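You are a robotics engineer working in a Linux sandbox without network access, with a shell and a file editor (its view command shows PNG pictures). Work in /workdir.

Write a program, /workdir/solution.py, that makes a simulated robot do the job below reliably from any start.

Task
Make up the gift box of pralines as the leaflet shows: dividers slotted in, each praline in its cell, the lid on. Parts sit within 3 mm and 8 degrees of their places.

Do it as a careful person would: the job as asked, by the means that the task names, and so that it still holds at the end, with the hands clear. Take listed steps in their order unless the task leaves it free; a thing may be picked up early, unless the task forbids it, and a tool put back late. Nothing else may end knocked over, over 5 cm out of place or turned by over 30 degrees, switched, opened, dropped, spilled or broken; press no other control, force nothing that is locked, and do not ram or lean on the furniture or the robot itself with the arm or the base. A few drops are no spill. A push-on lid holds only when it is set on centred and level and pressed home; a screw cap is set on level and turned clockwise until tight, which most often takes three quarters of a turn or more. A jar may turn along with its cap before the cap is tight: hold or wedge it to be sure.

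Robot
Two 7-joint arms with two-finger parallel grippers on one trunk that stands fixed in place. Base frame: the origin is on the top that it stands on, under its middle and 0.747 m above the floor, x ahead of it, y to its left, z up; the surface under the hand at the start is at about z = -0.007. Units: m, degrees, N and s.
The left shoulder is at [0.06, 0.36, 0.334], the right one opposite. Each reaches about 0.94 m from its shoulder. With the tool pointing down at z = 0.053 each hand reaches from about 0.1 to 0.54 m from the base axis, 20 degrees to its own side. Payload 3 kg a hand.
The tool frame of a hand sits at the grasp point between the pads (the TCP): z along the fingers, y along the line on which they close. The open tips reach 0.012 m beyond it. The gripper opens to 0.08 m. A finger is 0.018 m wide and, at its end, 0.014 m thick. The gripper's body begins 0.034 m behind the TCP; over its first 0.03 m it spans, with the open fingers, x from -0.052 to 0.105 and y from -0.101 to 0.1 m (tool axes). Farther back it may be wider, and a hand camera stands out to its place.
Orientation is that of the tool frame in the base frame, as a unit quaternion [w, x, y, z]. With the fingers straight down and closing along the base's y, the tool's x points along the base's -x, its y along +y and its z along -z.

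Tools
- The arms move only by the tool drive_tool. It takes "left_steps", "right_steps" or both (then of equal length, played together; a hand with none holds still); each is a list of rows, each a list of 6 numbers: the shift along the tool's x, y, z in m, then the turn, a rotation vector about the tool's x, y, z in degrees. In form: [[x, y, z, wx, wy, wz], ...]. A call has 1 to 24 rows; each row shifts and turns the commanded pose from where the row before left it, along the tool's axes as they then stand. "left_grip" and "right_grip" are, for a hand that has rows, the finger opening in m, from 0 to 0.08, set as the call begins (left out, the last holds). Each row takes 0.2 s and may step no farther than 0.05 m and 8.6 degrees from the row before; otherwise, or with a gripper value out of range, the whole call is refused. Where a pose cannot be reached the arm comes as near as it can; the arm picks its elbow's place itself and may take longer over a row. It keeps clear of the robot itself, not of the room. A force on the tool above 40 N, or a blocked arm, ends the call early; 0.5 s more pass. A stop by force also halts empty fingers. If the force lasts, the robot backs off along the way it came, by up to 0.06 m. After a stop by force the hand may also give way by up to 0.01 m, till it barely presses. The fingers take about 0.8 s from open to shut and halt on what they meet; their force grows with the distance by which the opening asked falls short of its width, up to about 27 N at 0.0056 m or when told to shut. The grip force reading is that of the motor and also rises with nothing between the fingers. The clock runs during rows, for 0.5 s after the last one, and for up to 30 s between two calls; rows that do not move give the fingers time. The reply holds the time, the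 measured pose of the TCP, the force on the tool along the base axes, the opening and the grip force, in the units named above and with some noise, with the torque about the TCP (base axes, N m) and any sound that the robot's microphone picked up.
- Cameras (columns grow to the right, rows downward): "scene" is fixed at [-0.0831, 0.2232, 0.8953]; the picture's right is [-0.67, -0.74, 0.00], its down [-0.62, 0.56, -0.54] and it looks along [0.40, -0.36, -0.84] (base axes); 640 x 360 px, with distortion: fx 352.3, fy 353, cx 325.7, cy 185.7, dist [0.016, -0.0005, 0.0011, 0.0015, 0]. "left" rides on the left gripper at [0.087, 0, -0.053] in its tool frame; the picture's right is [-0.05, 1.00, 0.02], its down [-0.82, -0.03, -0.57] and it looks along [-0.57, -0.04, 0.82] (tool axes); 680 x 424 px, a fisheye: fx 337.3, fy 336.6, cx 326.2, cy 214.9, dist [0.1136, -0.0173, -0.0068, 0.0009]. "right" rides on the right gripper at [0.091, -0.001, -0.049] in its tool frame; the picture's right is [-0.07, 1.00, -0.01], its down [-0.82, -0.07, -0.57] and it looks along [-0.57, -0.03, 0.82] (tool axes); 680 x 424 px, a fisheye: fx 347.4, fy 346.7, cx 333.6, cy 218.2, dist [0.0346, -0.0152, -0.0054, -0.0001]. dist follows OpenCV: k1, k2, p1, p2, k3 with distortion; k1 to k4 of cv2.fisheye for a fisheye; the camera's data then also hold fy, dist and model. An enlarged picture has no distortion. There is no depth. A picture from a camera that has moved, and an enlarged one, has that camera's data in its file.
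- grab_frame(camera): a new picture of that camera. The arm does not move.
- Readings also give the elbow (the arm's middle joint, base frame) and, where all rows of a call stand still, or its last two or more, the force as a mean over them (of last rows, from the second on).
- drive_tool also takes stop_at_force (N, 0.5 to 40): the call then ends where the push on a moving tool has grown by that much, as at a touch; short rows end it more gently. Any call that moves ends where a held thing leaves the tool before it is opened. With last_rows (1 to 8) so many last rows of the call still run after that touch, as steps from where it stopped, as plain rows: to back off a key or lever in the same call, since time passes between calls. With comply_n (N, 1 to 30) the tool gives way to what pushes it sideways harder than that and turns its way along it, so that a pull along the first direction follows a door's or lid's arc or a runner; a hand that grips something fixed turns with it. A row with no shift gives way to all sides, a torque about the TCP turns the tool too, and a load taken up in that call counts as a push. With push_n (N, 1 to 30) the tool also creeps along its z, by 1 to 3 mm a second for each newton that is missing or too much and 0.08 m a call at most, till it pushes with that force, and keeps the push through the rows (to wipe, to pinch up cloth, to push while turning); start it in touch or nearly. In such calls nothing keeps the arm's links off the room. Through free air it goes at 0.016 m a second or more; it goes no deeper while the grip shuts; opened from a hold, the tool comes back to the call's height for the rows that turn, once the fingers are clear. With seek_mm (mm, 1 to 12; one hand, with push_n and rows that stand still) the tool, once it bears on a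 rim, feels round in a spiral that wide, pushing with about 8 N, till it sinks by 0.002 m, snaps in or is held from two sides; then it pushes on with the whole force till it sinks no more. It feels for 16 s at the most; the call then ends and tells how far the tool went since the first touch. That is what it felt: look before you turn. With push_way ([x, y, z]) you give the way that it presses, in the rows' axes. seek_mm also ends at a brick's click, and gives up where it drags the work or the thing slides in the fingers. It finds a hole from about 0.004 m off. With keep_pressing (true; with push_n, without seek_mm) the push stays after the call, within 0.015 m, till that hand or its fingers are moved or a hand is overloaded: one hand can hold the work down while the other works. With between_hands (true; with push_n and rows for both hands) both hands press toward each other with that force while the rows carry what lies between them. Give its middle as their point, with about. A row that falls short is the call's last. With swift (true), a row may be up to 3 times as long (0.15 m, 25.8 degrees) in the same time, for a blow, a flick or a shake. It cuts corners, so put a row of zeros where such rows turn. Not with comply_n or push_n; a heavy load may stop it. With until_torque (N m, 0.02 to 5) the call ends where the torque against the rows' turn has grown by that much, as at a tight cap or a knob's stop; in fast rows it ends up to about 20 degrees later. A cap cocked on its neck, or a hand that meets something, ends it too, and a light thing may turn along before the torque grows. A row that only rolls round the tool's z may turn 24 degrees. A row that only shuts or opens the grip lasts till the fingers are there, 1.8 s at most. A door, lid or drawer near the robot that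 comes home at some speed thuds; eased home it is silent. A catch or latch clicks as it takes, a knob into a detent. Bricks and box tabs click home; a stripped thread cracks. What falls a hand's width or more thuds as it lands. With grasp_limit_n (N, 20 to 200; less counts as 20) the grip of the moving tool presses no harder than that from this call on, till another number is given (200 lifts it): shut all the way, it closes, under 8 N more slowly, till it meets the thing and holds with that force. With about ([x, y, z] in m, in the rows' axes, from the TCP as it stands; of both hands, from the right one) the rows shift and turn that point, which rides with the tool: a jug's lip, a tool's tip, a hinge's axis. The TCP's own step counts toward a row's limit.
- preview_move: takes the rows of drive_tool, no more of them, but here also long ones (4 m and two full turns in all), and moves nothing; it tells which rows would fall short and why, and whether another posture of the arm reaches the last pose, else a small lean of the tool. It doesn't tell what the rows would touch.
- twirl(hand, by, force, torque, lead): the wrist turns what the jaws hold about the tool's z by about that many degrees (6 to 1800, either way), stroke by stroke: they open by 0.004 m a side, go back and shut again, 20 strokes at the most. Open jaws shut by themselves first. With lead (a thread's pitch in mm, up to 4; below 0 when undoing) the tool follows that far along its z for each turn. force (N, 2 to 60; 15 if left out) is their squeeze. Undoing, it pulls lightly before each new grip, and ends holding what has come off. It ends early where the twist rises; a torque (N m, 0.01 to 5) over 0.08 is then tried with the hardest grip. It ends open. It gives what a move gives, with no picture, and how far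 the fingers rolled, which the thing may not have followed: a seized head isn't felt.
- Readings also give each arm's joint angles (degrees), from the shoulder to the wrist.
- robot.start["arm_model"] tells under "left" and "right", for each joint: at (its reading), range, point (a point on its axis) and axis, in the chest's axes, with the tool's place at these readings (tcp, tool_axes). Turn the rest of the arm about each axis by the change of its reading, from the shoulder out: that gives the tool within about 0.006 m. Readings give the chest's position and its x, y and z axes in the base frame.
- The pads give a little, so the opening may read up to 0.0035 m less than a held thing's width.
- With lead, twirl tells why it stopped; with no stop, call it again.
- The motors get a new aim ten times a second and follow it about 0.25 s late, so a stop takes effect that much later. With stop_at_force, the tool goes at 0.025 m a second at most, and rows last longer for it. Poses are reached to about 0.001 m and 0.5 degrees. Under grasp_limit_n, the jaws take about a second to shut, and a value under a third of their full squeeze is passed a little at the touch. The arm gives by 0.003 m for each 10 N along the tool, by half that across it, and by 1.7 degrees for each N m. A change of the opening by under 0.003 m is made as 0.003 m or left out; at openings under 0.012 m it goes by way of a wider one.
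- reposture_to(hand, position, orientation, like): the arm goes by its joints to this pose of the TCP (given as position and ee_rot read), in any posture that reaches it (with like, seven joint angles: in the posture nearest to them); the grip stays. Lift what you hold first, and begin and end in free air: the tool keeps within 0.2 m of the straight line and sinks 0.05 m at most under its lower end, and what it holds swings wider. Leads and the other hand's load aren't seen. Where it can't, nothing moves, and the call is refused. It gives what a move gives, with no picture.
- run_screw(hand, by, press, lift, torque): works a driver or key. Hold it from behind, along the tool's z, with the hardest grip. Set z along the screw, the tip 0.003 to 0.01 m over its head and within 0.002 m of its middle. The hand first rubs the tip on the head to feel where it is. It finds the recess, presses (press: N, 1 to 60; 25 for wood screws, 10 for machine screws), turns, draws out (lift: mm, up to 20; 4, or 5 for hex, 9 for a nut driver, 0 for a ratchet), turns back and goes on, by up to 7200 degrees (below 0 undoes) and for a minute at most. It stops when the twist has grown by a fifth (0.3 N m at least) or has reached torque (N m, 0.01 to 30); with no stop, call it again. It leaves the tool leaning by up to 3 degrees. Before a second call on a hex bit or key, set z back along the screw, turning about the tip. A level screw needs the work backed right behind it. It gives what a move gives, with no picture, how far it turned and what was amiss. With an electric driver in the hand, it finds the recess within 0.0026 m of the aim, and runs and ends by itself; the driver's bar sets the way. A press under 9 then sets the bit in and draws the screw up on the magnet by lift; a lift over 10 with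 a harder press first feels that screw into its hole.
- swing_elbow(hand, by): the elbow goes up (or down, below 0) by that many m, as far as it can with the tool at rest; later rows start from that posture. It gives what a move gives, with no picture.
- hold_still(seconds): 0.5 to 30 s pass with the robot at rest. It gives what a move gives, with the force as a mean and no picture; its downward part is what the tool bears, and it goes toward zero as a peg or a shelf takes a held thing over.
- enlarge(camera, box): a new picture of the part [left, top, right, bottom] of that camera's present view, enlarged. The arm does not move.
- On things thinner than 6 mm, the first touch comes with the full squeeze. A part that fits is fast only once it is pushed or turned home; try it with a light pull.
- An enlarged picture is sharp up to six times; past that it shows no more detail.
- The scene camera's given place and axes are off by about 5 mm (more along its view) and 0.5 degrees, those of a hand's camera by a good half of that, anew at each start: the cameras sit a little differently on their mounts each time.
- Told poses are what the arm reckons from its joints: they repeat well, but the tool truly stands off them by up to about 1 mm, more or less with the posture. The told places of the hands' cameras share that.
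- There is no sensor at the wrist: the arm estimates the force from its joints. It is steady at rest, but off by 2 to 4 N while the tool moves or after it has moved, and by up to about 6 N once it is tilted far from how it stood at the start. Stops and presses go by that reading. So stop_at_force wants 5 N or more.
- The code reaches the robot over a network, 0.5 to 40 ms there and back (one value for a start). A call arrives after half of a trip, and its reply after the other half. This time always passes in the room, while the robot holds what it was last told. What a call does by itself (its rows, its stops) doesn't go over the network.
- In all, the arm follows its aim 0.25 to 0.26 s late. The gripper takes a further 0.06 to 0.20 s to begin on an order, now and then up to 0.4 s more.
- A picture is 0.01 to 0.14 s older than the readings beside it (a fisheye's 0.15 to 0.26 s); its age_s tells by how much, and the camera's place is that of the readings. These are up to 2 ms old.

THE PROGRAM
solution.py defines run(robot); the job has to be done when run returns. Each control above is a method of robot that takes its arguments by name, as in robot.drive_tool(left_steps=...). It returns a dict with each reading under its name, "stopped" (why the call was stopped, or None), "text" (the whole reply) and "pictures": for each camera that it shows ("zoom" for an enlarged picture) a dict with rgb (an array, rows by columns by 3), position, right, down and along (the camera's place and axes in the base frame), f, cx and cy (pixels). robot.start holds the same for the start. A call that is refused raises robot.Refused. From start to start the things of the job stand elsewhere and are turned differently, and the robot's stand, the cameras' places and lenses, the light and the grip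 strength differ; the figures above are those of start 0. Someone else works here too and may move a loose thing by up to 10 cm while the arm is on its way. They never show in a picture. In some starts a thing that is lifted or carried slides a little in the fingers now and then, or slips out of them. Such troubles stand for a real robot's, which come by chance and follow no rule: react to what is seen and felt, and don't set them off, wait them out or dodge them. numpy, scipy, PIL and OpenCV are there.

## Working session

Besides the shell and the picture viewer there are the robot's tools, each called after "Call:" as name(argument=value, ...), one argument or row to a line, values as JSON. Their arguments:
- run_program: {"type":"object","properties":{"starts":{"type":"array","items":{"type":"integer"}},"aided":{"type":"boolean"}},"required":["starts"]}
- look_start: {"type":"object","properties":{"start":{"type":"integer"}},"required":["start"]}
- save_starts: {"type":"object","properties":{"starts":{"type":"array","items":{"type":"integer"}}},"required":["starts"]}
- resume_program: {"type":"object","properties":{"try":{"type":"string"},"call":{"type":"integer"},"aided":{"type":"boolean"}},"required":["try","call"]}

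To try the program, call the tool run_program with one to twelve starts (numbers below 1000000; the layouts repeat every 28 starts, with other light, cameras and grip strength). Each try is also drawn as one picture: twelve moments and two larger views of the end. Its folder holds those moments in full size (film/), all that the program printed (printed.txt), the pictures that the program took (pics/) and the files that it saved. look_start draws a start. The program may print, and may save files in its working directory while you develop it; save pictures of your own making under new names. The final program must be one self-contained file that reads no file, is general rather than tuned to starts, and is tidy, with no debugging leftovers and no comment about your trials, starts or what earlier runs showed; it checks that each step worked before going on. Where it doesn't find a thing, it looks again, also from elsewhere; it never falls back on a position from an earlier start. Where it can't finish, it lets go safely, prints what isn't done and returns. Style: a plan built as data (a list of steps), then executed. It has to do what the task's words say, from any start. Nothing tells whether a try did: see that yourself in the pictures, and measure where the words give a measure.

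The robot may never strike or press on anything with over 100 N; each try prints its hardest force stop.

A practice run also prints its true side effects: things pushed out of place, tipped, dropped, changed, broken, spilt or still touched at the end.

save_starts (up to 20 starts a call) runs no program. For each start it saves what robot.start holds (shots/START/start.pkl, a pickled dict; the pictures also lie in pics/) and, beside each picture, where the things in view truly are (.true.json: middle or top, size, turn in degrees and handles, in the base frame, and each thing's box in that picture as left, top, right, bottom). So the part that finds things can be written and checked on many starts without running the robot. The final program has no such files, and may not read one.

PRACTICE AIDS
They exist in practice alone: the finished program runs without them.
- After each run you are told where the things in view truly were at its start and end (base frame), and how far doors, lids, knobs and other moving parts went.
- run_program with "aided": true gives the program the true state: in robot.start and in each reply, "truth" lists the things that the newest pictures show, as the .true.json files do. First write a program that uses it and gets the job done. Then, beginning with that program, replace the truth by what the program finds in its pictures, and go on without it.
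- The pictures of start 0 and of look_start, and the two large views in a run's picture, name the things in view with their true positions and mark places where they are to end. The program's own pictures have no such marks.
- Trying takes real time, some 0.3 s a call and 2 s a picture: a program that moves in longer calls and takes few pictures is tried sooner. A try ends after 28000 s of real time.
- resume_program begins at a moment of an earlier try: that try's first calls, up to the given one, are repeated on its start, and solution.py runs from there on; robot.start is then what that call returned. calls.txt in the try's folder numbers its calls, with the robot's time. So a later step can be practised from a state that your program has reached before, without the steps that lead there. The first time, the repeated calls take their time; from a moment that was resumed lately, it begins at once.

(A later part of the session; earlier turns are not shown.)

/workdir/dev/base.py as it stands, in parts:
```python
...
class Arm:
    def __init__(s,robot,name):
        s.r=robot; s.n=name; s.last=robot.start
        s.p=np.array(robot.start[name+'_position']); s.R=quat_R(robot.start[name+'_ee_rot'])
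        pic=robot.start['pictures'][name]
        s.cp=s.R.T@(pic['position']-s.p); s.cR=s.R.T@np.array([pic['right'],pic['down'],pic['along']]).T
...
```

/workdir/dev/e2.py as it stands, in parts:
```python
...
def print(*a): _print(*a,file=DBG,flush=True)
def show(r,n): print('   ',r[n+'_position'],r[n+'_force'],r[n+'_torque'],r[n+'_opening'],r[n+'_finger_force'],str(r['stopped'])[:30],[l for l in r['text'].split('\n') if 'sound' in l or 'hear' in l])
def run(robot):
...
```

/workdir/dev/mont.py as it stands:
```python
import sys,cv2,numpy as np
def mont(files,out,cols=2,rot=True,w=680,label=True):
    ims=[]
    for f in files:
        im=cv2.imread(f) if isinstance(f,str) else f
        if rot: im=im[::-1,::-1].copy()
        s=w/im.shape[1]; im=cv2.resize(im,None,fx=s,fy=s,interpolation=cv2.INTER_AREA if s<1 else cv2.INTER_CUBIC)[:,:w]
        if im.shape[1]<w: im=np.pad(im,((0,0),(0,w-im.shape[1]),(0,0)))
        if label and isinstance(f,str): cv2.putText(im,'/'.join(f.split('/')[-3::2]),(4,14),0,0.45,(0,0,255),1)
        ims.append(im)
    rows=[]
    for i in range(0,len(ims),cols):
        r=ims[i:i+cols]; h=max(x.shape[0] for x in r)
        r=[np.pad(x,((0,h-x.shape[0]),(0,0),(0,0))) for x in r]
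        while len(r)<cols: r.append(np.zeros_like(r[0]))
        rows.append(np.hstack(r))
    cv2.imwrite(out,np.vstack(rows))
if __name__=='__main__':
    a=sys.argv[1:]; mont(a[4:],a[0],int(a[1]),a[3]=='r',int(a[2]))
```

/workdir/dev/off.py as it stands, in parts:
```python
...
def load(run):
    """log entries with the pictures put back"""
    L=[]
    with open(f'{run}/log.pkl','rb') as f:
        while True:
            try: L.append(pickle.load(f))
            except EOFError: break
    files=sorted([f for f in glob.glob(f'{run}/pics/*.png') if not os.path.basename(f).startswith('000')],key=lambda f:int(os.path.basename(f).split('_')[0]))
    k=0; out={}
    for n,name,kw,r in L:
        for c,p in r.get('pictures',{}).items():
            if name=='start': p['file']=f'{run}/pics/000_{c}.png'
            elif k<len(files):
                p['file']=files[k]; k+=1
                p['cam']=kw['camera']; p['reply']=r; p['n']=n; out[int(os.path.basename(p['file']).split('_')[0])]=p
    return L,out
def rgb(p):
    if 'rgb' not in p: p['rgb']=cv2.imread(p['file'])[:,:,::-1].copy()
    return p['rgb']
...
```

Call:
resume_program(
  try="009_start27",
  call=105,
  aided=true,
)

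```text
start 27: the program ran to its end; ended at 147 s after 37 calls; force stops 0; side effects: none; picture: runs/010_start27/film.png
truly, at the start (base frame, m): long praline box middle [0.298, 0.109, 0.003], turned 172.0 degrees; long gold divider middle [0.452, 0.363, 0.009], turned -90.0 degrees; short gold divider middle [0.379, 0.441, 0.009], turned -90.0 degrees; short gold divider middle [0.379, 0.402, 0.009], turned -90.0 degrees; short gold divider middle [0.379, 0.363, 0.009], turned -90.0 degrees; short gold divider middle [0.379, 0.324, 0.009], turned -90.0 degrees; short gold divider middle [0.379, 0.285, 0.009], turned -90.0 degrees; dark praline middle [0.242, -0.269, 0.012], turned -172.0 degrees; white praline middle [0.361, -0.167, 0.012], turned -74.0 degrees; cherry praline middle [0.238, -0.183, 0.012], turned 15.0 degrees; pistachio praline middle [0.355, -0.347, 0.012], turned 176.0 degrees; milk praline middle [0.242, -0.223, 0.012], turned -3.0 degrees; orange praline middle [0.323, -0.24, 0.012], turned -156.0 degrees; dark praline middle [0.305, -0.17, 0.012], turned -146.0 degrees; white praline middle [0.338, -0.297, 0.012], turned 90.0 degrees; cherry praline middle [0.229, -0.342, 0.012], turned 23.0 degrees
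truly, at the end (base frame, m): long praline box middle [0.298, 0.106, 0.003], turned 173.0 degrees; short gold divider middle [0.379, 0.324, 0.009], turned -90.0 degrees; short gold divider middle [0.379, 0.285, 0.009], turned -90.0 degrees; cherry praline middle [0.238, -0.183, 0.012], turned 15.0 degrees; milk praline middle [0.242, -0.223, 0.012], turned -3.0 degrees; dark praline middle [0.305, -0.17, 0.012], turned -146.0 degrees; blue box lid middle [0.299, 0.112, 0.033], turned -8.0 degrees; steel praline tray middle [0.293, -0.255, -0.001], turned -95.0 degrees; praline box leaflet middle [0.601, -0.128, 0.117], turned -99.0 degrees; divider rack middle [0.398, 0.363, 0.001], turned -90.0 degrees
```

```bash
cd /workdir; grep "^    \[" runs/010_start27/dbg.txt | cut -c1-170; ls runs/010_start27/pics/*.png | wc -l;  python dev/mont.py v/a.png 4 480 r $(ls runs/010_start27/pics/*left.png | tail -6 | sed -n '1p;2p;3p;6p')  $(ls runs/010_start27/pics/*zoom.png | tail -4)
```

```text
    [0.587, 0.3021, 0.0408] [-0.2, 0.6, 0.4] [-0.02, 0.11, -0.05] 0.0 23.4 stopped in row 5 (left hand):  []
    [0.5863, 0.433, 0.0066] [-0.3, -0.8, 0.9] [0.05, 0.14, -0.07] 0.0 24.2 stopped in row 7 (left hand):  []
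    [0.5844, 0.2619, 0.0449] [-0.2, 0.3, -1.2] [-0.05, 0.17, 0.19] 0.0401 0.1 None []
    [0.5844, 0.2618, 0.0448] [0.0, 0.3, -1.1] [-0.06, 0.18, 0.19] 0.0228 29.5 None []
    [0.5839, 0.2616, 0.1098] [-0.8, 0.5, -1.8] [-0.05, 0.04, -0.08] 0.0228 30.8 None []
    [0.2974, 0.1106, 0.1103] [0.3, -0.7, -1.1] [0.28, 0.0, 0.15] 0.0228 30.2 None []
    [0.2972, 0.1102, 0.0702] [0.6, 0.9, -0.4] [-0.13, 0.24, 0.12] 0.0228 30.2 None []
    [0.298, 0.1106, 0.0616] [-1.0, 0.7, 0.3] [-0.12, -0.07, -0.03] 0.0228 29.7 stopped in row 5 (left hand):  []
    [0.2985, 0.1105, 0.0545] [-1.4, 1.9, 19.2] [0.11, 0.07, 0.06] 0.0228 30.0 None []
    [0.2986, 0.1105, 0.0544] [0.6, -0.8, 0.0] [-0.06, 0.08, 0.09] 0.0398 0.0 None []
19
```

View /workdir/v/a.png

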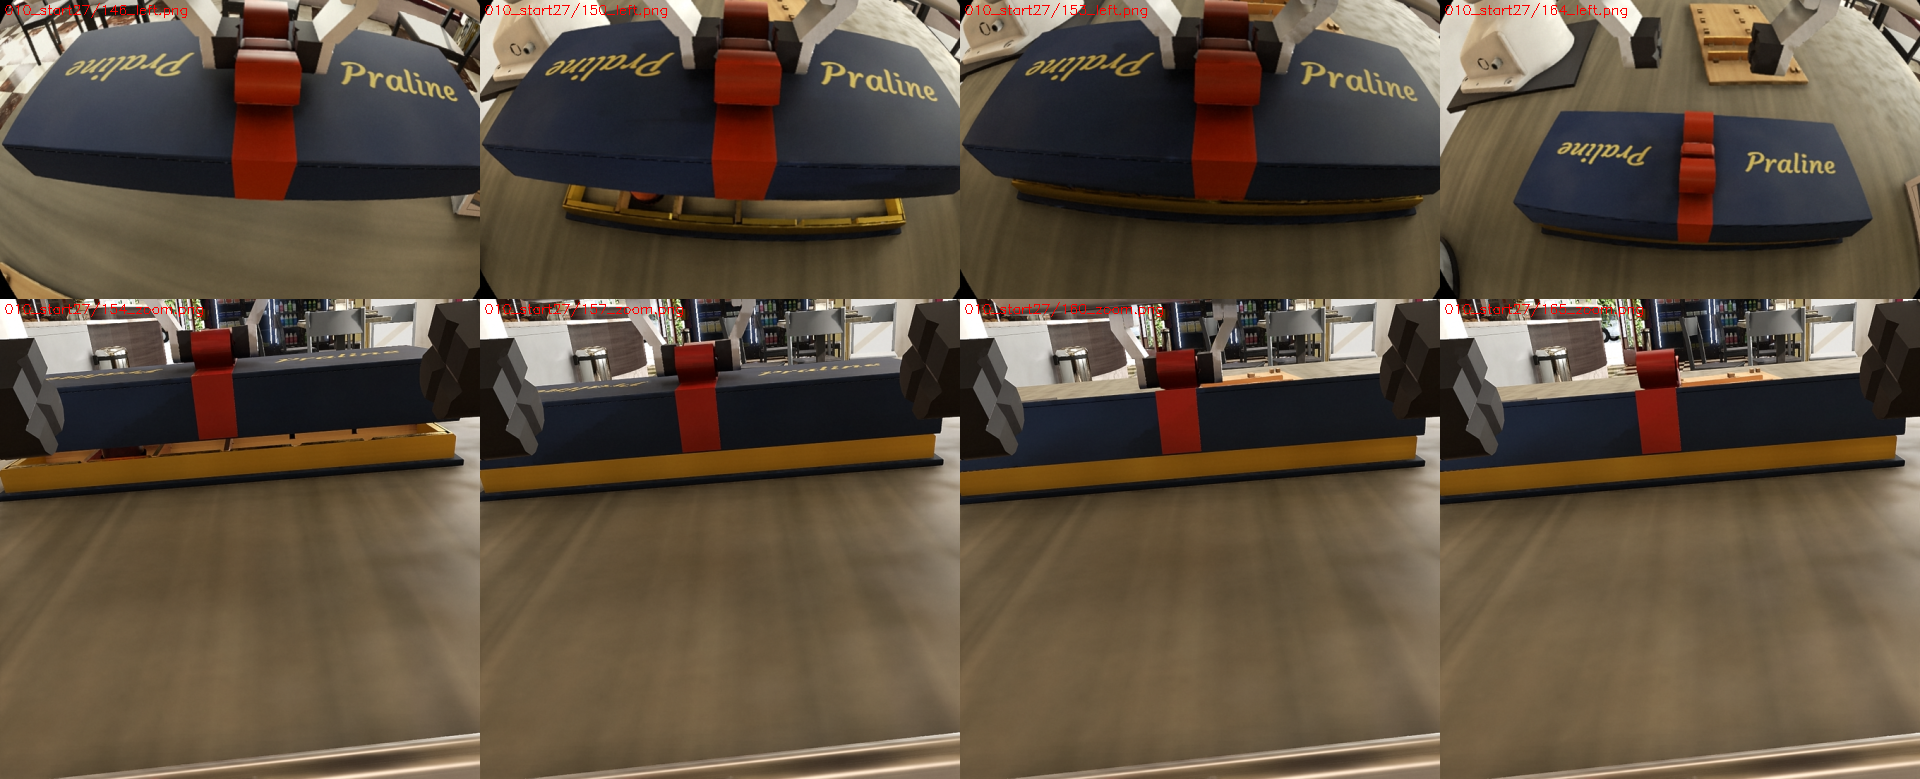

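```bash
cd /workdir
mkdir -p src; cat > src/a_geom.py <<'E'
"""Make up the gift box of pralines: dividers slotted in, pralines in their cells, the lid on."""
import itertools
from collections import namedtuple

import cv2
import numpy as np
from scipy.optimize import least_squares, linear_sum_assignment
from scipy.spatial.transform import Rotation

MM = 0.001


# ---------------------------------------------------------------- poses (4 x 4 matrices)

def dot(a, b):
    return (a * b).sum(-1)


def length(v):
    return np.sqrt(dot(v, v))


def unit(v):
    return v / np.maximum(length(v), 1e-12)[..., None]


def spin(axis, degrees):
    a = np.radians(np.asarray(degrees, float))
    i, j = (axis + 1) % 3, (axis + 2) % 3
    m = np.zeros(a.shape + (3, 3))
    m[..., axis, axis] = 1
    m[..., i, i] = m[..., j, j] = np.cos(a)
    m[..., j, i] = np.sin(a)
    m[..., i, j] = -np.sin(a)
    return m


def frame(place=(0, 0, 0), axes=np.eye(3)):
    pose = np.eye(4)
    pose[:3, :3], pose[:3, 3] = axes, place
    return pose


def flat(x, y, z, yaw=0.0):
    return frame((x, y, z), spin(2, yaw))


def turned(axis, degrees):
    return frame(axes=spin(axis, degrees))


def nudge(step):
    """The pose of a shift (m) and a rotation vector (degrees)."""
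    return frame(step[:3], cv2.Rodrigues(np.radians(np.asarray(step[3:6], float)))[0])


def step_of(pose):
    return np.r_[pose[:3, 3], Rotation.from_matrix(pose[:3, :3]).as_rotvec(degrees=True)]


def inverse(pose):
    return frame(-pose[:3, :3].T @ pose[:3, 3], pose[:3, :3].T)


def carry(pose, points):
    return np.asarray(points) @ pose[:3, :3].T + pose[:3, 3]


def raised(pose, height):
    return frame((0, 0, height)) @ pose


def yaw_of(pose):
    return np.degrees(np.arctan2(pose[1, 0], pose[0, 0]))


def tilt_of(pose):
    return np.degrees(np.arccos(np.clip(pose[2, 2], -1, 1)))


def apart(a, b):
    """Distance and angle between two poses."""
    step = step_of(inverse(a) @ b)
    return length(step[:3]), length(step[3:])


DOWN = turned(1, 180)


E
cat > src/b_shot.py <<'E'
# ---------------------------------------------------------------- pictures

TONES = np.array([[0.33, 1.0, 0.5], [0.5, -1.0, 0.5], [0.17, 0.0, -1.0]], np.float32)
BRIGHT, RED, YELLOW = np.eye(3)
ANY = np.zeros(3)


def pierced(eye, points, blocks):
    """Which of the sight lines from the eye to the points pass through a block [low, high]."""
    hit = np.zeros(points.shape[:-1], bool)
    sight = points - eye
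    limit = 1 - 0.6 * MM / length(sight)
    pace = 1 / np.where(sight == 0, 1e-12, sight)
    for low, high in blocks:
        a, b = (low - eye) * pace, (high - eye) * pace
        enter, leave = np.minimum(a, b).max(-1), np.maximum(a, b).min(-1)
        hit |= (enter < leave) & (leave > 0) & (enter < limit)
    return hit


def gripper_blocks(opening):
    finger = np.array([[[-11, -1, -8], [11, 16, 14]], [[-11, 5, -20], [11, 30, -4]],
                       [[-13, 15, -36], [13, 48, -14]]]) * MM + [0, opening / 2, 0]
    return np.vstack([finger, finger * [1, -1, 1], np.array([[[-52, -101, -64], [34, 101, -32]]]) * MM])


class Shot:
    """A picture as log brightness, redness and yellowness, with its camera and what blocks its view."""

    def __init__(self, picture, correction, tool, opening):
        told = frame(picture["position"], np.column_stack([picture[k] for k in ("right", "down", "along")]))
        self.camera = tool @ correction @ inverse(tool) @ told
        self.eye, self.tool, self.opening = self.camera[:3, 3], tool, opening
        self.focal = np.array([picture["f"], picture.get("fy", picture["f"])])
        self.middle = np.array([picture["cx"], picture["cy"]])
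        self.fisheye = picture.get("dist")
        self.rgb = np.asarray(picture["rgb"])
        self.tones = np.log(cv2.GaussianBlur(self.rgb.astype(np.float32), (0, 0), 0.6) + 25) @ TONES
        self.screens = [(tool, gripper_blocks(opening))]

    def pixels(self, points):
        local = carry(inverse(self.camera), points)
        if self.fisheye is None:
            return local[..., :2] / np.maximum(local[..., 2:], 1e-3) * self.focal + self.middle
        angle = np.minimum(np.arctan2(length(local[..., :2]), local[..., 2]), 1.5)
        bent = angle * np.polyval([*self.fisheye[::-1], 1], angle ** 2)
        return unit(local[..., :2]) * bent[..., None] * self.focal + self.middle

    def sample(self, pixels, image=None):
        image = self.tones if image is None else image
        grid = pixels.astype(np.float32).reshape(len(pixels), -1, 2)
        values = cv2.remap(image, grid, None, cv2.INTER_CUBIC, borderMode=cv2.BORDER_REPLICATE)
        return values.reshape(pixels.shape[:-1] + image.shape[2:])

    def sees(self, points, screens=()):
        pixels = self.pixels(points)
        seen = ((pixels > 3) & (pixels < np.array(self.rgb.shape[1::-1]) - 4)).all(-1)
        seen &= unit(points - self.eye) @ self.camera[:3, 2] > 0.55
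        for pose, blocks in [*self.screens, *screens]:
            back = inverse(pose)
            seen[seen] = ~pierced(carry(back, self.eye), carry(back, points[seen]), blocks)
        return seen

    def plan(self, low, high, z, pitch):
        """The picture laid on a level plane: its points, their tones and which of them are seen."""
        x, y = np.meshgrid(np.arange(low[0], high[0], pitch), np.arange(low[1], high[1], pitch))
        points = np.stack([x, y, np.full_like(x, z)], -1)
        spread = 0.35 * pitch * self.focal[0] / max(self.eye[2] - z, 0.05)
        return points, self.sample(self.pixels(points), cv2.GaussianBlur(self.tones, (0, 0), spread)), self.sees(points)


E
cat > dev/lib.py <<'E'
import sys,glob,os,pickle,time
sys.path.insert(0,'/workdir/dev')
from off import load, rgb
from mont import mont
for _f in sorted(glob.glob('/workdir/src/*.py')): exec(compile(open(_f).read(),_f,'exec'))
np.set_printoptions(suppress=True,linewidth=170,precision=4)
def toolpose(r,side):
    q=r[side+'_ee_rot']; return frame(r[side+'_position'],Rotation.from_quat([*q[1:],q[0]]).as_matrix())
def shot(p,corr=np.eye(4)):
    rgb(p); s=p['cam']; return Shot(p,corr,toolpose(p['reply'],s),p['reply'][s+'_opening'])
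def survey(i):
    L,P=load(glob.glob(f'/workdir/runs/00[678]_start{112+i}')[0]); return L[0][3]['truth'],[P[k] for k in sorted(P)]
def tonepic(t):
    return np.clip(np.exp(t@np.linalg.inv(TONES))-25,0,255).astype(np.uint8)[...,::-1].copy()
def label(im,s): cv2.putText(im,str(s),(4,14),0,0.45,(0,0,255),1); return im
E
cat > /tmp/a.py <<'E'
from lib import *
ims=[]
for i in range(0,28,2):
    T,P=survey(i); s=shot(P[0])
    t0=time.time();pts,t,m=s.plan((0.0,-0.15),(0.8,0.65),0.008,0.0025)
    t=t-np.median(t[m],0)
    a=tonepic(t+[4.9,0,0]); a[~m]//=3
    y=np.clip(128+t[...,2]*200,0,255).astype(np.uint8)
    ims+=[label(a,i),np.dstack([y]*3)]
print(time.time()-t0)
mont(ims,'v/a.png',6,False,320)
E
export PYTHONPATH=/workdir/dev; python /tmp/a.py
```

```text
Traceback (most recent call last):
  File "/tmp/a.py", line 1, in <module>
    from lib import *
  File "/workdir/dev/lib.py", line 3, in <module>
    from off import load, rgb
  File "/workdir/dev/off.py", line 1, in <module>
    import pickle,glob,os,sys,cv2,numpy as np
ModuleNotFoundError: No module named 'cv2'
```

View /workdir/v/a.png

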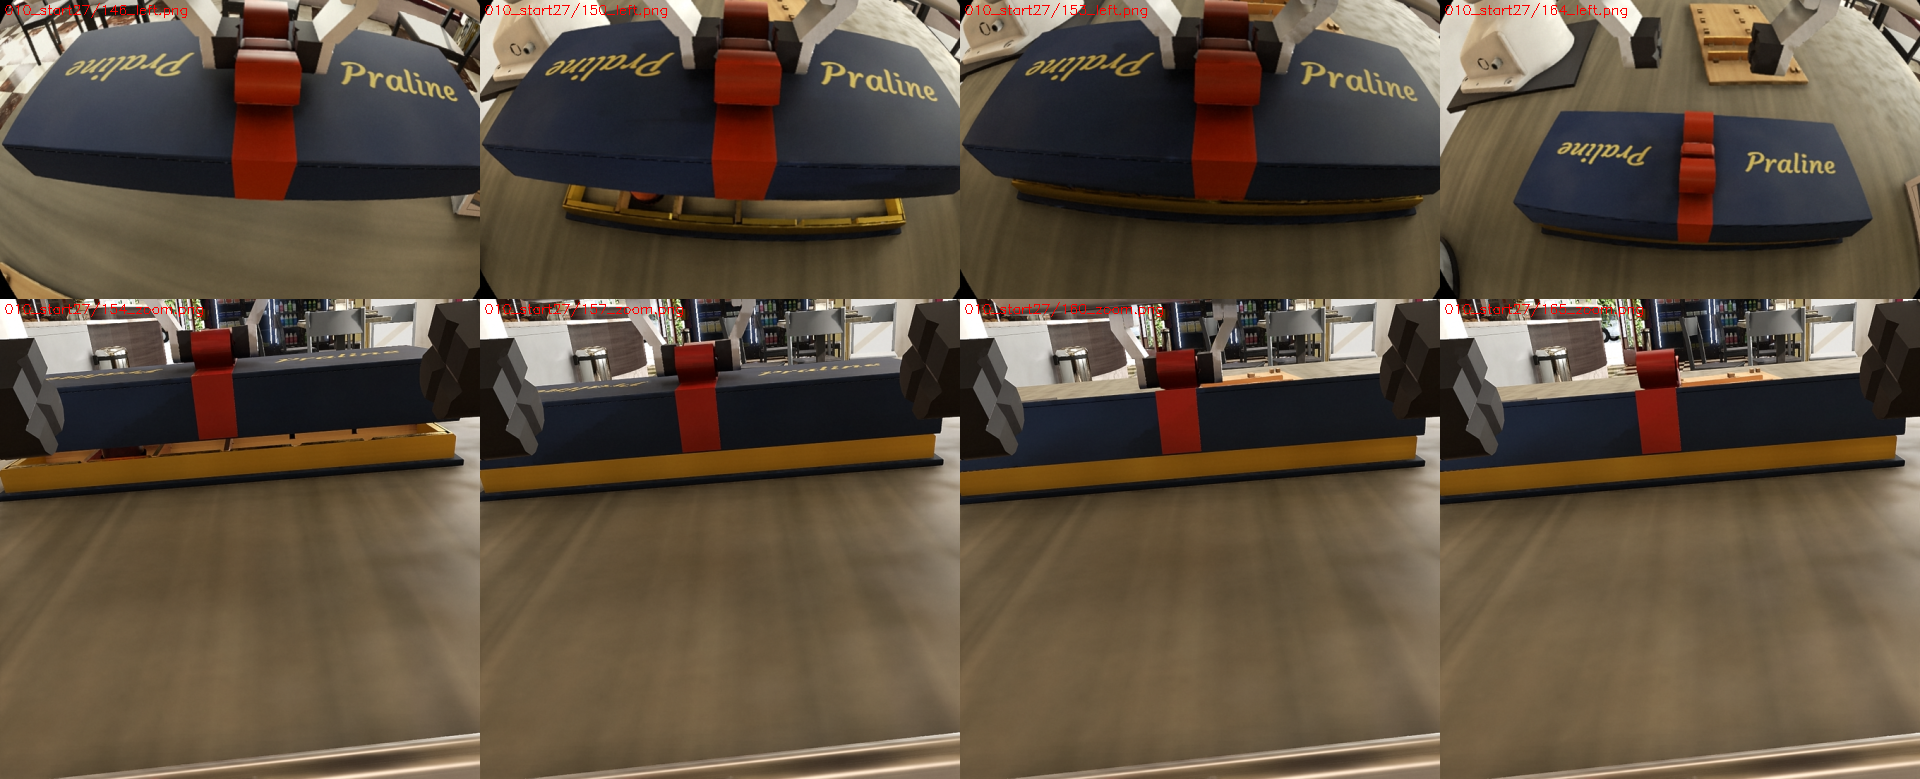

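```bash
cd /workdir; cp /tmp/a.py dev/x.py; rm v/a.png; python dev/x.py
```

```text
Traceback (most recent call last):
  File "/workdir/dev/x.py", line 4, in <module>
    T,P=survey(i); s=shot(P[0])
                     ~~~~^^^^^^
  File "/workdir/dev/lib.py", line 10, in shot
    rgb(p); s=p['cam']; return Shot(p,corr,toolpose(p['reply'],s),p['reply'][s+'_opening'])
                                           ~~~~~~~~^^^^^^^^^^^^^^
  File "/workdir/dev/lib.py", line 8, in toolpose
    q=r[side+'_ee_rot']; return frame(r[side+'_position'],Rotation.from_quat([*q[1:],q[0]]).as_matrix())
      ~^^^^^^^^^^^^^^^^
KeyError: 'left_ee_rot'
```

View /workdir/v/a.png

```text
The path /workdir/v/a.png does not exist. Please provide a valid path.
```

```bash
cd /workdir; cat > dev/y.py <<'E'
from lib import *
T,P=survey(0)
print(P[0]['reply'].keys(),P[0]['reply']['text'][:600]); print({k:v for k,v in P[0].items() if k not in('reply',)}); print(P[1]['reply'].keys(), {k:v for k,v in P[1].items() if k not in('reply',)})
E
python dev/y.py
```

```text
dict_keys(['stopped', 'text', 'taken', 'truth', 'pictures']) taken
{'position': array([0.3465, 0.3579, 0.4794]), 'right': array([-0.0454,  0.999 ,  0.0079]), 'down': array([0.9978, 0.045 , 0.0496]), 'along': array([ 0.0493,  0.0102, -0.9988]), 'f': 378.0, 'cx': 321.6, 'cy': 205.8, 'fy': 377.1, 'dist': array([ 0.0175, -0.0253, -0.0051,  0.0002]), 'model': 'fisheye', 'age_s': 0.202, 'file': '/workdir/runs/006_start112/pics/006_left.png', 'cam': 'left', 'n': 5}
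dict_keys(['stopped', 'text', '1.96 times; it has an f, cx and cy of its own', 'truth', 'pictures']) {'position': array([0.3466, 0.3579, 0.4794]), 'right': array([-0.0455,  0.999 ,  0.0079]), 'down': array([0.9978, 0.045 , 0.0495]), 'along': array([ 0.0492,  0.0102, -0.9988]), 'f': 740.3, 'cx': 795.6, 'cy': 649.1, 'age_s': 0.222, 'file': '/workdir/runs/006_start112/pics/007_zoom.png', 'cam': 'left', 'n': 6}
```

```bash
cd /workdir; python - <<'E'
s=open('src/b_shot.py').read()
s=s.replace('''    def __init__(self, picture, correction, tool, opening):
        told = frame(picture["position"], np.column_stack([picture[k] for k in ("right", "down", "along")]))
        self.camera = tool @ correction @ inverse(tool) @ told
''','''    def __init__(self, picture, tool, mount, opening):
        self.camera = tool @ mount
''').replace('''class Shot:''','''def told_camera(picture):
    axes = np.column_stack([picture[k] for k in ("right", "down", "along")])
    return frame(picture["position"], Rotation.from_matrix(axes).as_matrix())


class Shot:''')
open('src/b_shot.py','w').write(s)
s=open('dev/off.py').read()
s=s.replace("    for n,name,kw,r in L:\n","    last=None\n    for n,name,kw,r in L:\n        if 'left_position' in r: last=r\n").replace("p['reply']=r;","p['reply']=r; p['last']=last;")
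open('dev/off.py','w').write(s)
s=open('dev/lib.py').read()
s=s.replace("return Shot(p,corr,toolpose(p['reply'],s),p['reply'][s+'_opening'])","t=toolpose(p['last'],s); return Shot(p,t,corr@inverse(t)@told_camera(p),p['last'][s+'_opening'])")
open('dev/lib.py','w').write(s)
E
python dev/x.py
```

```text
0.07524418830871582
```

View /workdir/v/a.png

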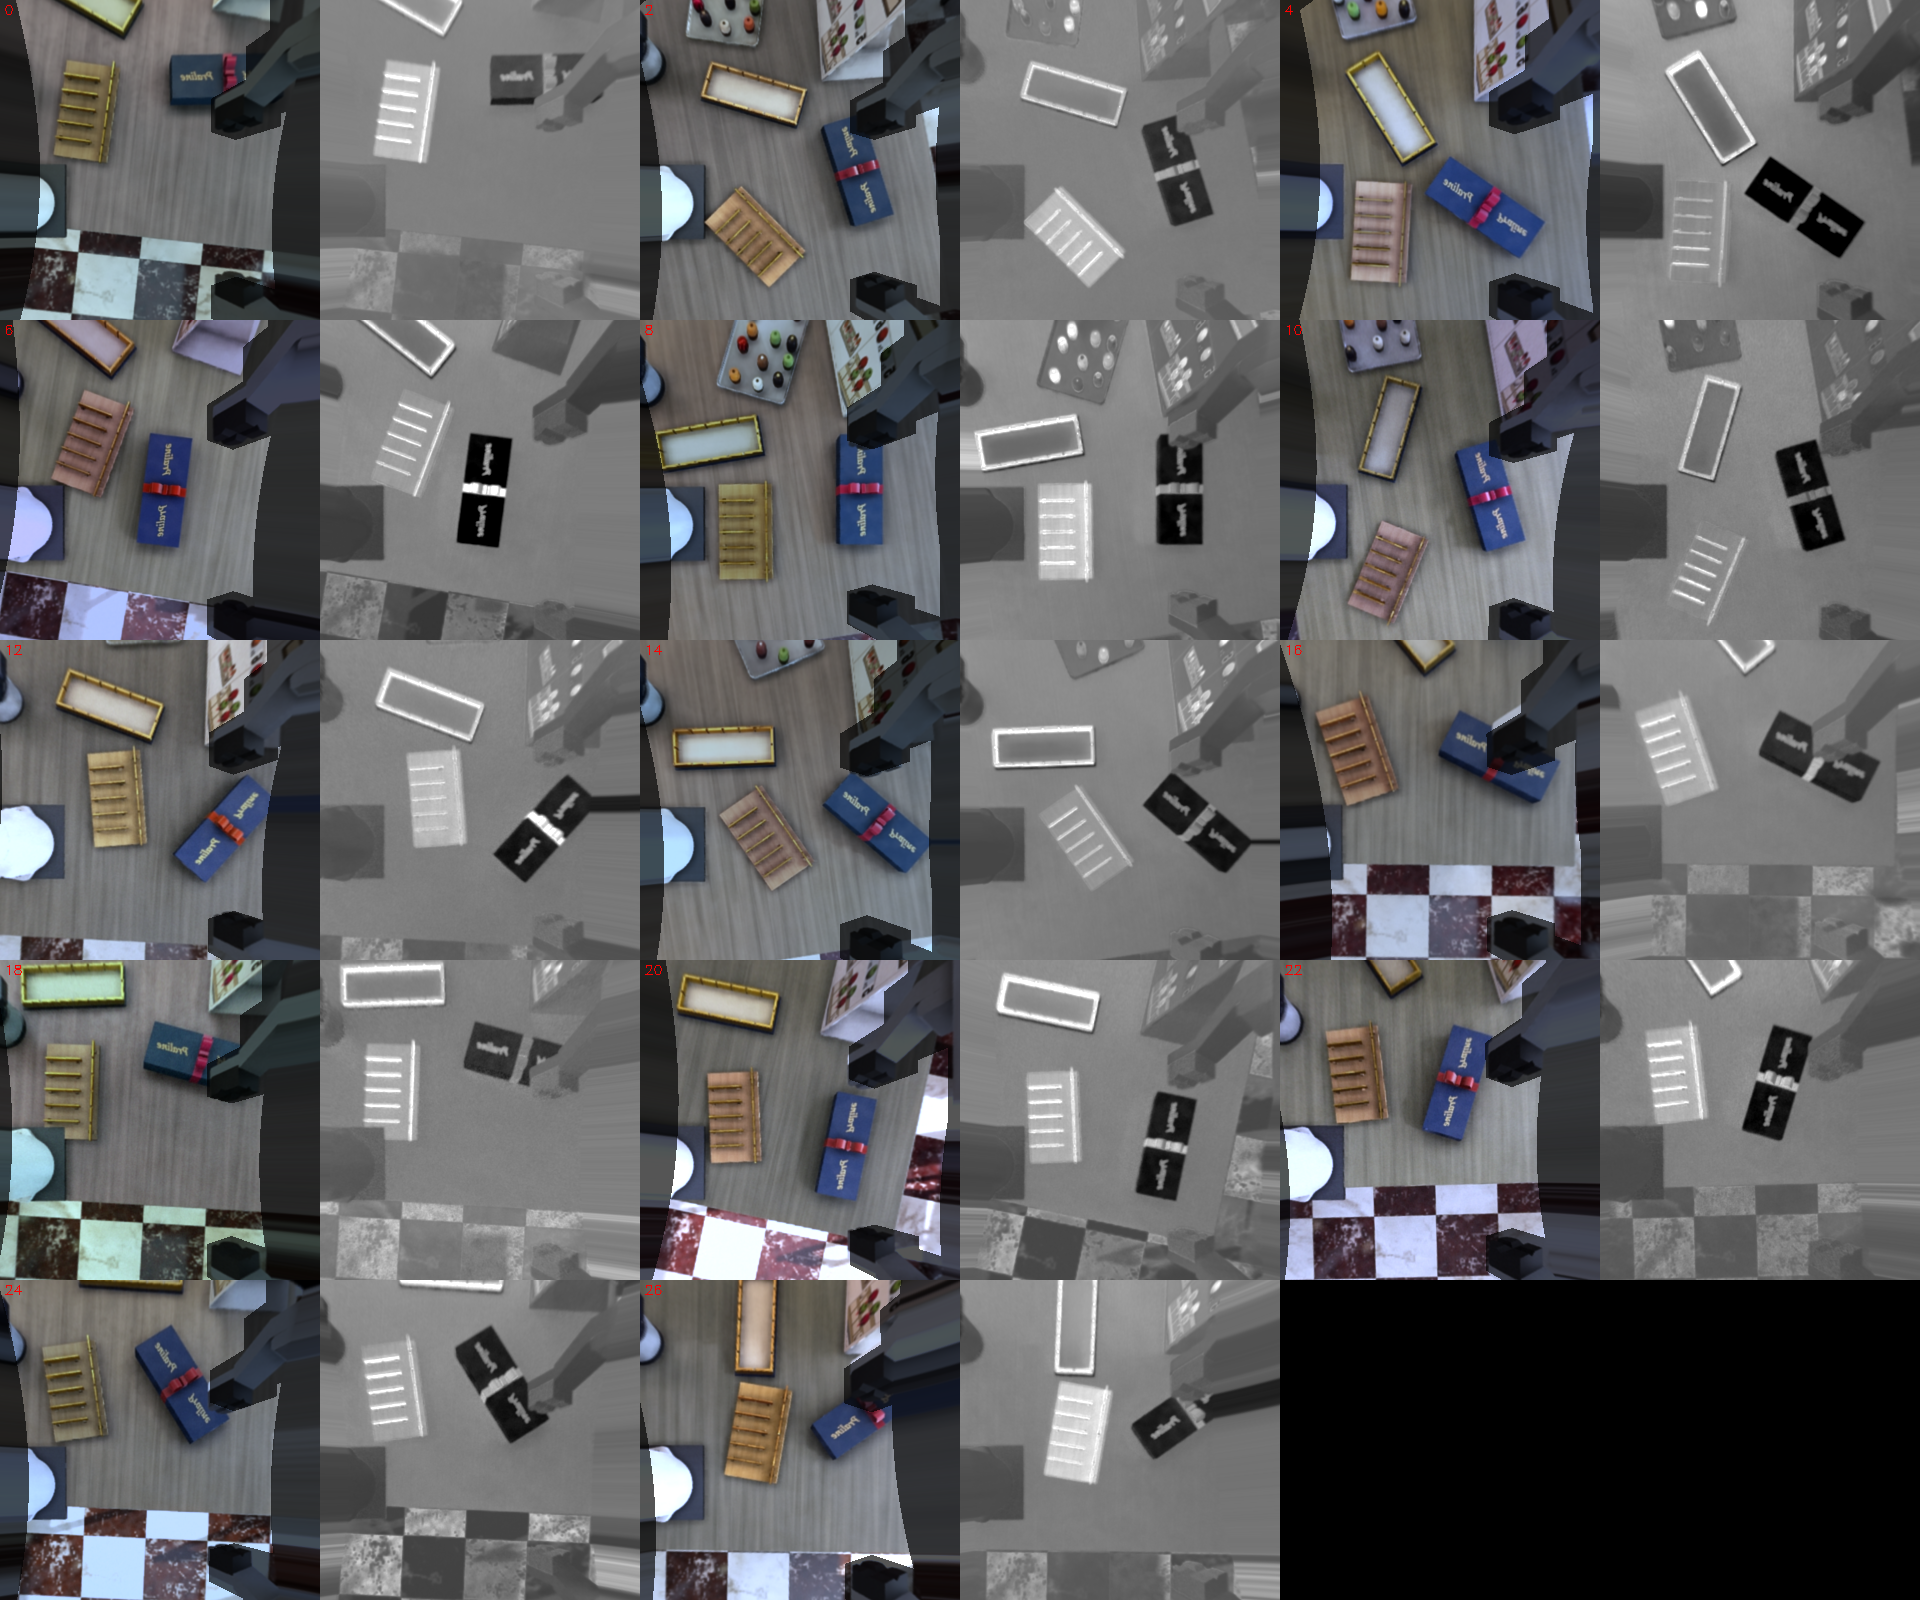

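```bash
cd /workdir; cat > src/c_track.py <<'E'
# ---------------------------------------------------------------- fitting shapes to pictures
# A shape is a function of the eye's place that gives short pieces of edge, one a row: the piece's
# middle, its run, and the tone that is greater on its left as the eye sees it.

Fit = namedtuple("Fit", "pose scale score doubt marks")


def edges(corners, tone, closed=False, pitch=4 * MM):
    corners = np.asarray(corners, float)
    pieces = []
    for a, b in zip(corners, np.roll(corners, -1, 0) if closed else corners[1:]):
        count = max(1, round(length(b - a) / pitch))
        middles = a + np.outer((np.arange(count) + 0.5) / count, b - a)
        pieces.append(np.hstack([middles, np.tile(np.r_[(b - a) / count, tone], (count, 1))]))
    return np.vstack(pieces)


def outline(eye, corners, tone, pitch=4 * MM):
    """The outline of a convex body, with the body on its left."""
    along = unit(corners.mean(0) - eye)
    right = unit(np.cross(along, [0.31, 0.95, 0.02]))
    sight = corners - eye
    view = np.column_stack([sight @ right, sight @ np.cross(along, right)]) / np.maximum(sight @ along, MM)[:, None]
    order = cv2.convexHull(1000 * view.astype(np.float32), clockwise=True, returnPoints=False)[:, 0]
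    return edges(corners[order], tone, True, pitch)


def rectangle(x, y, z):
    return np.array([[x, y, z], [-x, y, z], [-x, -y, z], [x, -y, z]])


def corners_of(block):
    return np.array(list(itertools.product(*np.transpose(block))))


def unhidden(eye, pieces, blocks):
    return pieces[~pierced(eye, pieces[:, :3], blocks)]


def edge_profiles(shot, middles, runs, tones, reach):
    """Edge strength across each piece (0 but at its peaks) and the peaks' offsets, in pixels."""
    normals = unit(runs[:, ::-1] * [1, -1])
    across = np.arange(-reach - 2, reach + 3)
    grid = middles[:, None] + across[:, None] * normals[:, None]
    colour = sum(shot.sample(grid + k * runs[:, None], shot.smooth) for k in (-0.375, -0.125, 0.125, 0.375)) / 4
    slope = ((colour[:, 2:] - colour[:, :-2]) / (cv2.GaussianBlur(colour, (17, 1), 4)[:, 1:-1] + 25)) @ TONES
    step = np.where(tones.any(1)[:, None], dot(slope, tones[:, None]), 0.7 * length(slope))
    before, here, after = step[:, :-2], step[:, 1:-1], step[:, 2:]
    peak = (here > before) & (here >= after) & (here > 0)
    offsets = across[2:-2] + np.where(peak, 0.5 * (after - before) / np.maximum(2 * here - before - after, 1e-6), 0)
    return normals, np.where(peak, here ** 2 / (here ** 2 + 0.05 ** 2), 0), offsets


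def likeliest_move(strength, rates, start):
    """A narrowing random search for the move (in standard deviations) that lays most pieces on edges."""
    dice = np.random.default_rng(0)
    reach, rows = strength.shape[1] // 2, np.arange(len(strength))
    span = np.sqrt(dot(rates, rates).mean())
    best, spread = np.zeros((1, rates.shape[1])), 1.2
    while spread * span > 0.6:
        width = max(1.0, 0.2 * spread * span)
        field = np.max([np.roll(np.pad(strength, ((0, 0), (0, 40))), k, 1) * np.exp(-0.5 * (k / width) ** 2)
                        for k in range(-int(2.5 * width), int(2.5 * width) + 1)], 0)
        moves = np.vstack([best, best[dice.integers(len(best), size=2500)] + spread * dice.normal(size=(2500, len(start)))])
        columns = np.clip(np.rint(moves @ rates.T).astype(int) + reach, -20, 2 * reach + 20)
        merit = field[rows, columns].mean(1) - 0.003 * dot(start + moves, start + moves)
        best, spread = moves[np.argsort(-merit)[:40]], 0.55 * spread
    return best[0]


def track(shot, shape, pose, scale, slack, screens=()):
    """Fit a shape near a pose; slack is the doubt in its shift (m), its turn (degrees) and its scale."""
    slack, move = np.asarray(slack, float), np.zeros(7)

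    def placed(points, move):
        return carry(pose @ nudge(move * slack), points * scale * (1 + move[6] * slack[6]))

    for wide in (1.0, 0.2, 0.0):
        pieces = shape(carry(inverse(pose @ nudge(move * slack)), shot.eye) / scale)
        pieces = pieces[shot.sees(placed(pieces[:, :3], move), screens)]
        if len(pieces) < 8:
            return Fit(pose, scale, 0.0, slack, None)
        points = pieces[:, :3]
        middles = shot.pixels(placed(points, move))
        runs = 10 * (shot.pixels(placed(points + 0.1 * pieces[:, 3:6], move)) - middles)
        flow = 100 * np.stack([shot.pixels(placed(points, move + 0.01 * e)) - middles for e in np.eye(7)], 1)
        reach = int(min(6 + 2.2 * wide * np.sqrt(dot(flow, flow).sum(1)).mean(), 120))
        normals, strength, offsets = edge_profiles(shot, middles, runs, pieces[:, 6:], reach)
        rates, rows = dot(flow, normals[:, None]), np.arange(len(pieces))
        change = wide * likeliest_move(strength, wide * rates, np.zeros(7))
        for width in (2.0, 1.5, 1.2, 1.0, 1.0):
            support = strength * np.exp(-0.5 * ((offsets - (rates @ change)[:, None]) / width) ** 2)
            weights, found = support.max(1), offsets[rows, support.argmax(1)]
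            stiffness = rates.T @ (0.3 * weights[:, None] * rates) + np.eye(7)
            change = np.linalg.solve(stiffness, rates.T @ (0.3 * weights * found) - move)
        move = move + change
    return Fit(pose @ nudge(move * slack), scale * (1 + move[6] * slack[6]), weights.mean(),
               slack * np.sqrt(np.diag(np.linalg.inv(stiffness))), (points, middles + found[:, None] * normals, normals, weights))


def search(shot, stencil, z, around, span, yaws=range(0, 180, 4)):
    """Likely level poses of a thing from its top view: stencil lists (x0, x1, y0, y1, yellowness) in mm."""
    pitch, half = 3 * MM, 56
    points, tones, seen = shot.plan(np.subtract(around[:2], span + half * pitch), np.add(around[:2], span + half * pitch), z, pitch)
    if seen.sum() < 500:
        return []
    seen = seen.astype(np.float32)
    image = (tones[..., 2] - np.median(tones[seen > 0, 2])) * seen
    y, x = np.mgrid[-3 * half:3 * half + 1, -3 * half:3 * half + 1]
    drawn = np.zeros(x.shape + (2,), np.float32)
    for x0, x1, y0, y1, value in stencil:
        drawn[(x >= x0) & (x <= x1) & (y >= y0) & (y <= y1)] = value, 1
    drawn = cv2.GaussianBlur(drawn, (0, 0), 2.5)

    def summed(a, b):
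        return cv2.matchTemplate(a, np.ascontiguousarray(b), cv2.TM_CCORR)

    found = []
    for yaw in yaws:
        copy = cv2.warpAffine(drawn, cv2.getRotationMatrix2D((3 * half, 3 * half), -yaw, 1), x.shape)[::3, ::3]
        pattern, area = copy[..., 0], copy[..., 1]
        count = np.maximum(summed(seen, area), 1)
        a, b = summed(image, area) / count, summed(seen, pattern) / count
        spread = np.abs(summed(image ** 2, area) / count - a * a) * np.abs(summed(seen, pattern ** 2) / count - b * b)
        likeness = (summed(image, pattern) / count - a * b) / np.sqrt(spread + 0.0005) * (count / area.sum()) ** 0.3
        _, merit, _, (column, row) = cv2.minMaxLoc(likeness)
        found.append((merit, *points[row + half, column + half, :2], yaw))
    return sorted(found, reverse=True)


E
cat > src/d_shapes.py <<'E'
# ---------------------------------------------------------------- the things, at their usual size
# Each thing's frame lies under its middle, with x along its length.

RIM, FLOOR, CELL = 17.3 * MM, 3.5 * MM, 40.0 * MM


def block(x, y, low, high):
    return np.array([[-x, -y, low], [x, y, high]]) * MM


FLANGE, WALL = block(132, 51.4, 0, 3.2), block(126.7, 46.2, 3.2, 17.3)
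BOX_SIDES = np.array([[[119.5, -46.2, 3.2], [126.7, 46.2, 16.5]], [[-126.7, 39, 3.2], [126.7, 46.2, 16.5]]]) * MM
BOX_SIDES = np.vstack([BOX_SIDES, BOX_SIDES * [-1, -1, 1]])
BOX_STENCIL = [(-145, 145, -64, 64, 0), (-128, 128, -48, 48, 1), (-118, 118, -38, 38, 0.1)]
LID = block(131.5, 50.8, 0, 33.7)
LID_STENCIL = [(-150, 150, -70, 70, 1), (-132, 132, -52, 52, 0), (-11, 11, -52, 52, 1.2)]


def box_shape(eye):
    lip = 16.3 * MM
    inner = [np.sort([side * half, min(side * half, eye[k] + (side * half - eye[k]) * (eye[2] - FLOOR) / (eye[2] - lip), key=lambda v: side * v)])
             for k, half in enumerate((119.5 * MM, 39.0 * MM)) for side in (1, -1)]
    rim = edges(rectangle(119.5, 39.0, 16.3) * MM, -YELLOW, True)
    facing = np.cross(rim[:, 3:6], eye - rim[:, :3])[:, 2] > 0
    return np.vstack([outline(eye, corners_of(WALL), YELLOW),
                      unhidden(eye, outline(eye, corners_of(FLANGE), -YELLOW), [WALL]),
                      rim[~facing], unhidden(eye, edges(rectangle(119.5, 39.0, 3.5) * MM, -YELLOW, True), BOX_SIDES),
                      edges(rectangle(125.6, 45.1, 17.3) * MM, -BRIGHT, True),
                      edges(rectangle(124.6, 44.1, 17.3) * MM, BRIGHT, True)])


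def lid_shape(eye):
    return outline(eye, corners_of(LID), -YELLOW)


E
python - <<'E'
s=open('/workdir/src/b_shot.py').read()
s=s.replace('''        self.rgb = np.asarray(picture["rgb"])
        self.tones = np.log(cv2.GaussianBlur(self.rgb.astype(np.float32), (0, 0), 0.6) + 25) @ TONES
''','''        self.smooth = cv2.GaussianBlur(np.asarray(picture["rgb"], np.float32), (0, 0), 0.6)
        self.tones = np.log(self.smooth + 25) @ TONES
''').replace("self.rgb.shape","self.tones.shape")
open('/workdir/src/b_shot.py','w').write(s)
E
cat >> dev/lib.py <<'E'
def overlay(s,fits,k=2,rot=True):
    im=cv2.resize(np.clip(s.smooth,0,255).astype(np.uint8)[...,::-1],None,fx=k,fy=k,interpolation=cv2.INTER_CUBIC)
    for f in fits:
        if f.marks is None: continue
        uv=s.pixels(carry(f.pose,f.marks[0]*f.scale))
        for u,w in zip(uv,f.marks[3]): cv2.circle(im,tuple(((u+.5)*k*16-8).astype(int).tolist()),16,(0,255,0) if w>.5 else (255,0,255),-1,cv2.LINE_AA,4)
    return im[::-1,::-1].copy() if rot else im
def ps(f): return 'p %s yaw %.2f tilt %s s %.4f score %.2f doubt %s'%((f.pose[:3,3]*1000).round(1),yaw_of(f.pose),np.degrees(f.pose[:2,2]).round(2),f.scale,f.score,(f.doubt*[1e3,1e3,1e3,1,1,1,100]).round(2))
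E
cat > dev/x.py <<'E'
from lib import *
ims=[]
L,P=load('runs/005_start27')
for k in (6,8,11,13,16,18,19,22,23):
    s=shot(P[k]);t0=time.time(); f=track(s,box_shape,flat(.298,.109,-.0058,172),1.015,[.003,.003,.003,.4,.4,1,0]); print(k,ps(f),round(time.time()-t0,2))
    if k in (13,18,22): ims.append(overlay(s,[f],1))
L,P=load('runs/009_start27')
for k in (12,14,19,29,64):
    s=shot(P[k]); f=track(s,box_shape,flat(.298,.109,-.0058,172),1.015,[.003,.003,.003,.4,.4,1,0]); print(k,ps(f))
    if k in (14,29,64): ims.append(overlay(s,[f],1))
mont(ims,'v/a.png',3,False,660)
E
python dev/x.py
```

```text
6 p [297.4 109.   -5.2] yaw 171.81 tilt [ 0.04 -0.41] s 1.0150 score 0.61 doubt [0.15 0.05 0.18 0.23 0.18 0.04 0.  ] 0.16
8 p [297.6 108.9  -5.1] yaw 171.93 tilt [0.14 0.61] s 1.0150 score 0.59 doubt [0.16 0.06 0.18 0.23 0.2  0.04 0.  ] 0.12
11 p [297.5 108.5  -5.7] yaw 171.80 tilt [-0.05 -0.04] s 1.0150 score 0.60 doubt [0.18 0.11 0.13 0.11 0.16 0.1  0.  ] 0.11
13 p [298.  108.3  -7.3] yaw 171.90 tilt [-0.17 -0.08] s 1.0150 score 0.62 doubt [0.13 0.2  0.3  0.16 0.11 0.07 0.  ] 0.11
16 p [296.8 108.6  -5.5] yaw 171.71 tilt [ 0.02 -0.26] s 1.0150 score 0.58 doubt [0.17 0.09 0.18 0.18 0.21 0.07 0.  ] 0.11
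18 p [298.  108.6  -5.7] yaw 171.87 tilt [0.21 0.16] s 1.0150 score 0.67 doubt [0.05 0.09 0.3  0.23 0.18 0.06 0.  ] 0.07
19 p [298.5 108.9  -8.9] yaw 171.74 tilt [ 0.32 -0.04] s 1.0150 score 0.62 doubt [0.33 3.   2.31 0.4  0.21 0.1  0.  ] 0.03
22 p [298.3 110.4  -5.5] yaw 171.66 tilt [ 0.14 -0.29] s 1.0150 score 0.61 doubt [0.11 0.17 0.38 0.17 0.23 0.1  0.  ] 0.06
23 p [308.2 107.5 -17.5] yaw 171.54 tilt [-0.01 -0.09] s 1.0150 score 0.81 doubt [0.54 3.   0.65 0.37 0.38 0.33 0.  ] 0.04Traceback (most recent call last):
  File "/workdir/dev/x.py", line 9, in <module>
    s=shot(P[k]); f=track(s,box_shape,flat(.298,.109,-.0058,172),1.015,[.003,.003,.003,.4,.4,1,0]); print(k,ps(f))
           ~^^^
KeyError: 12
```

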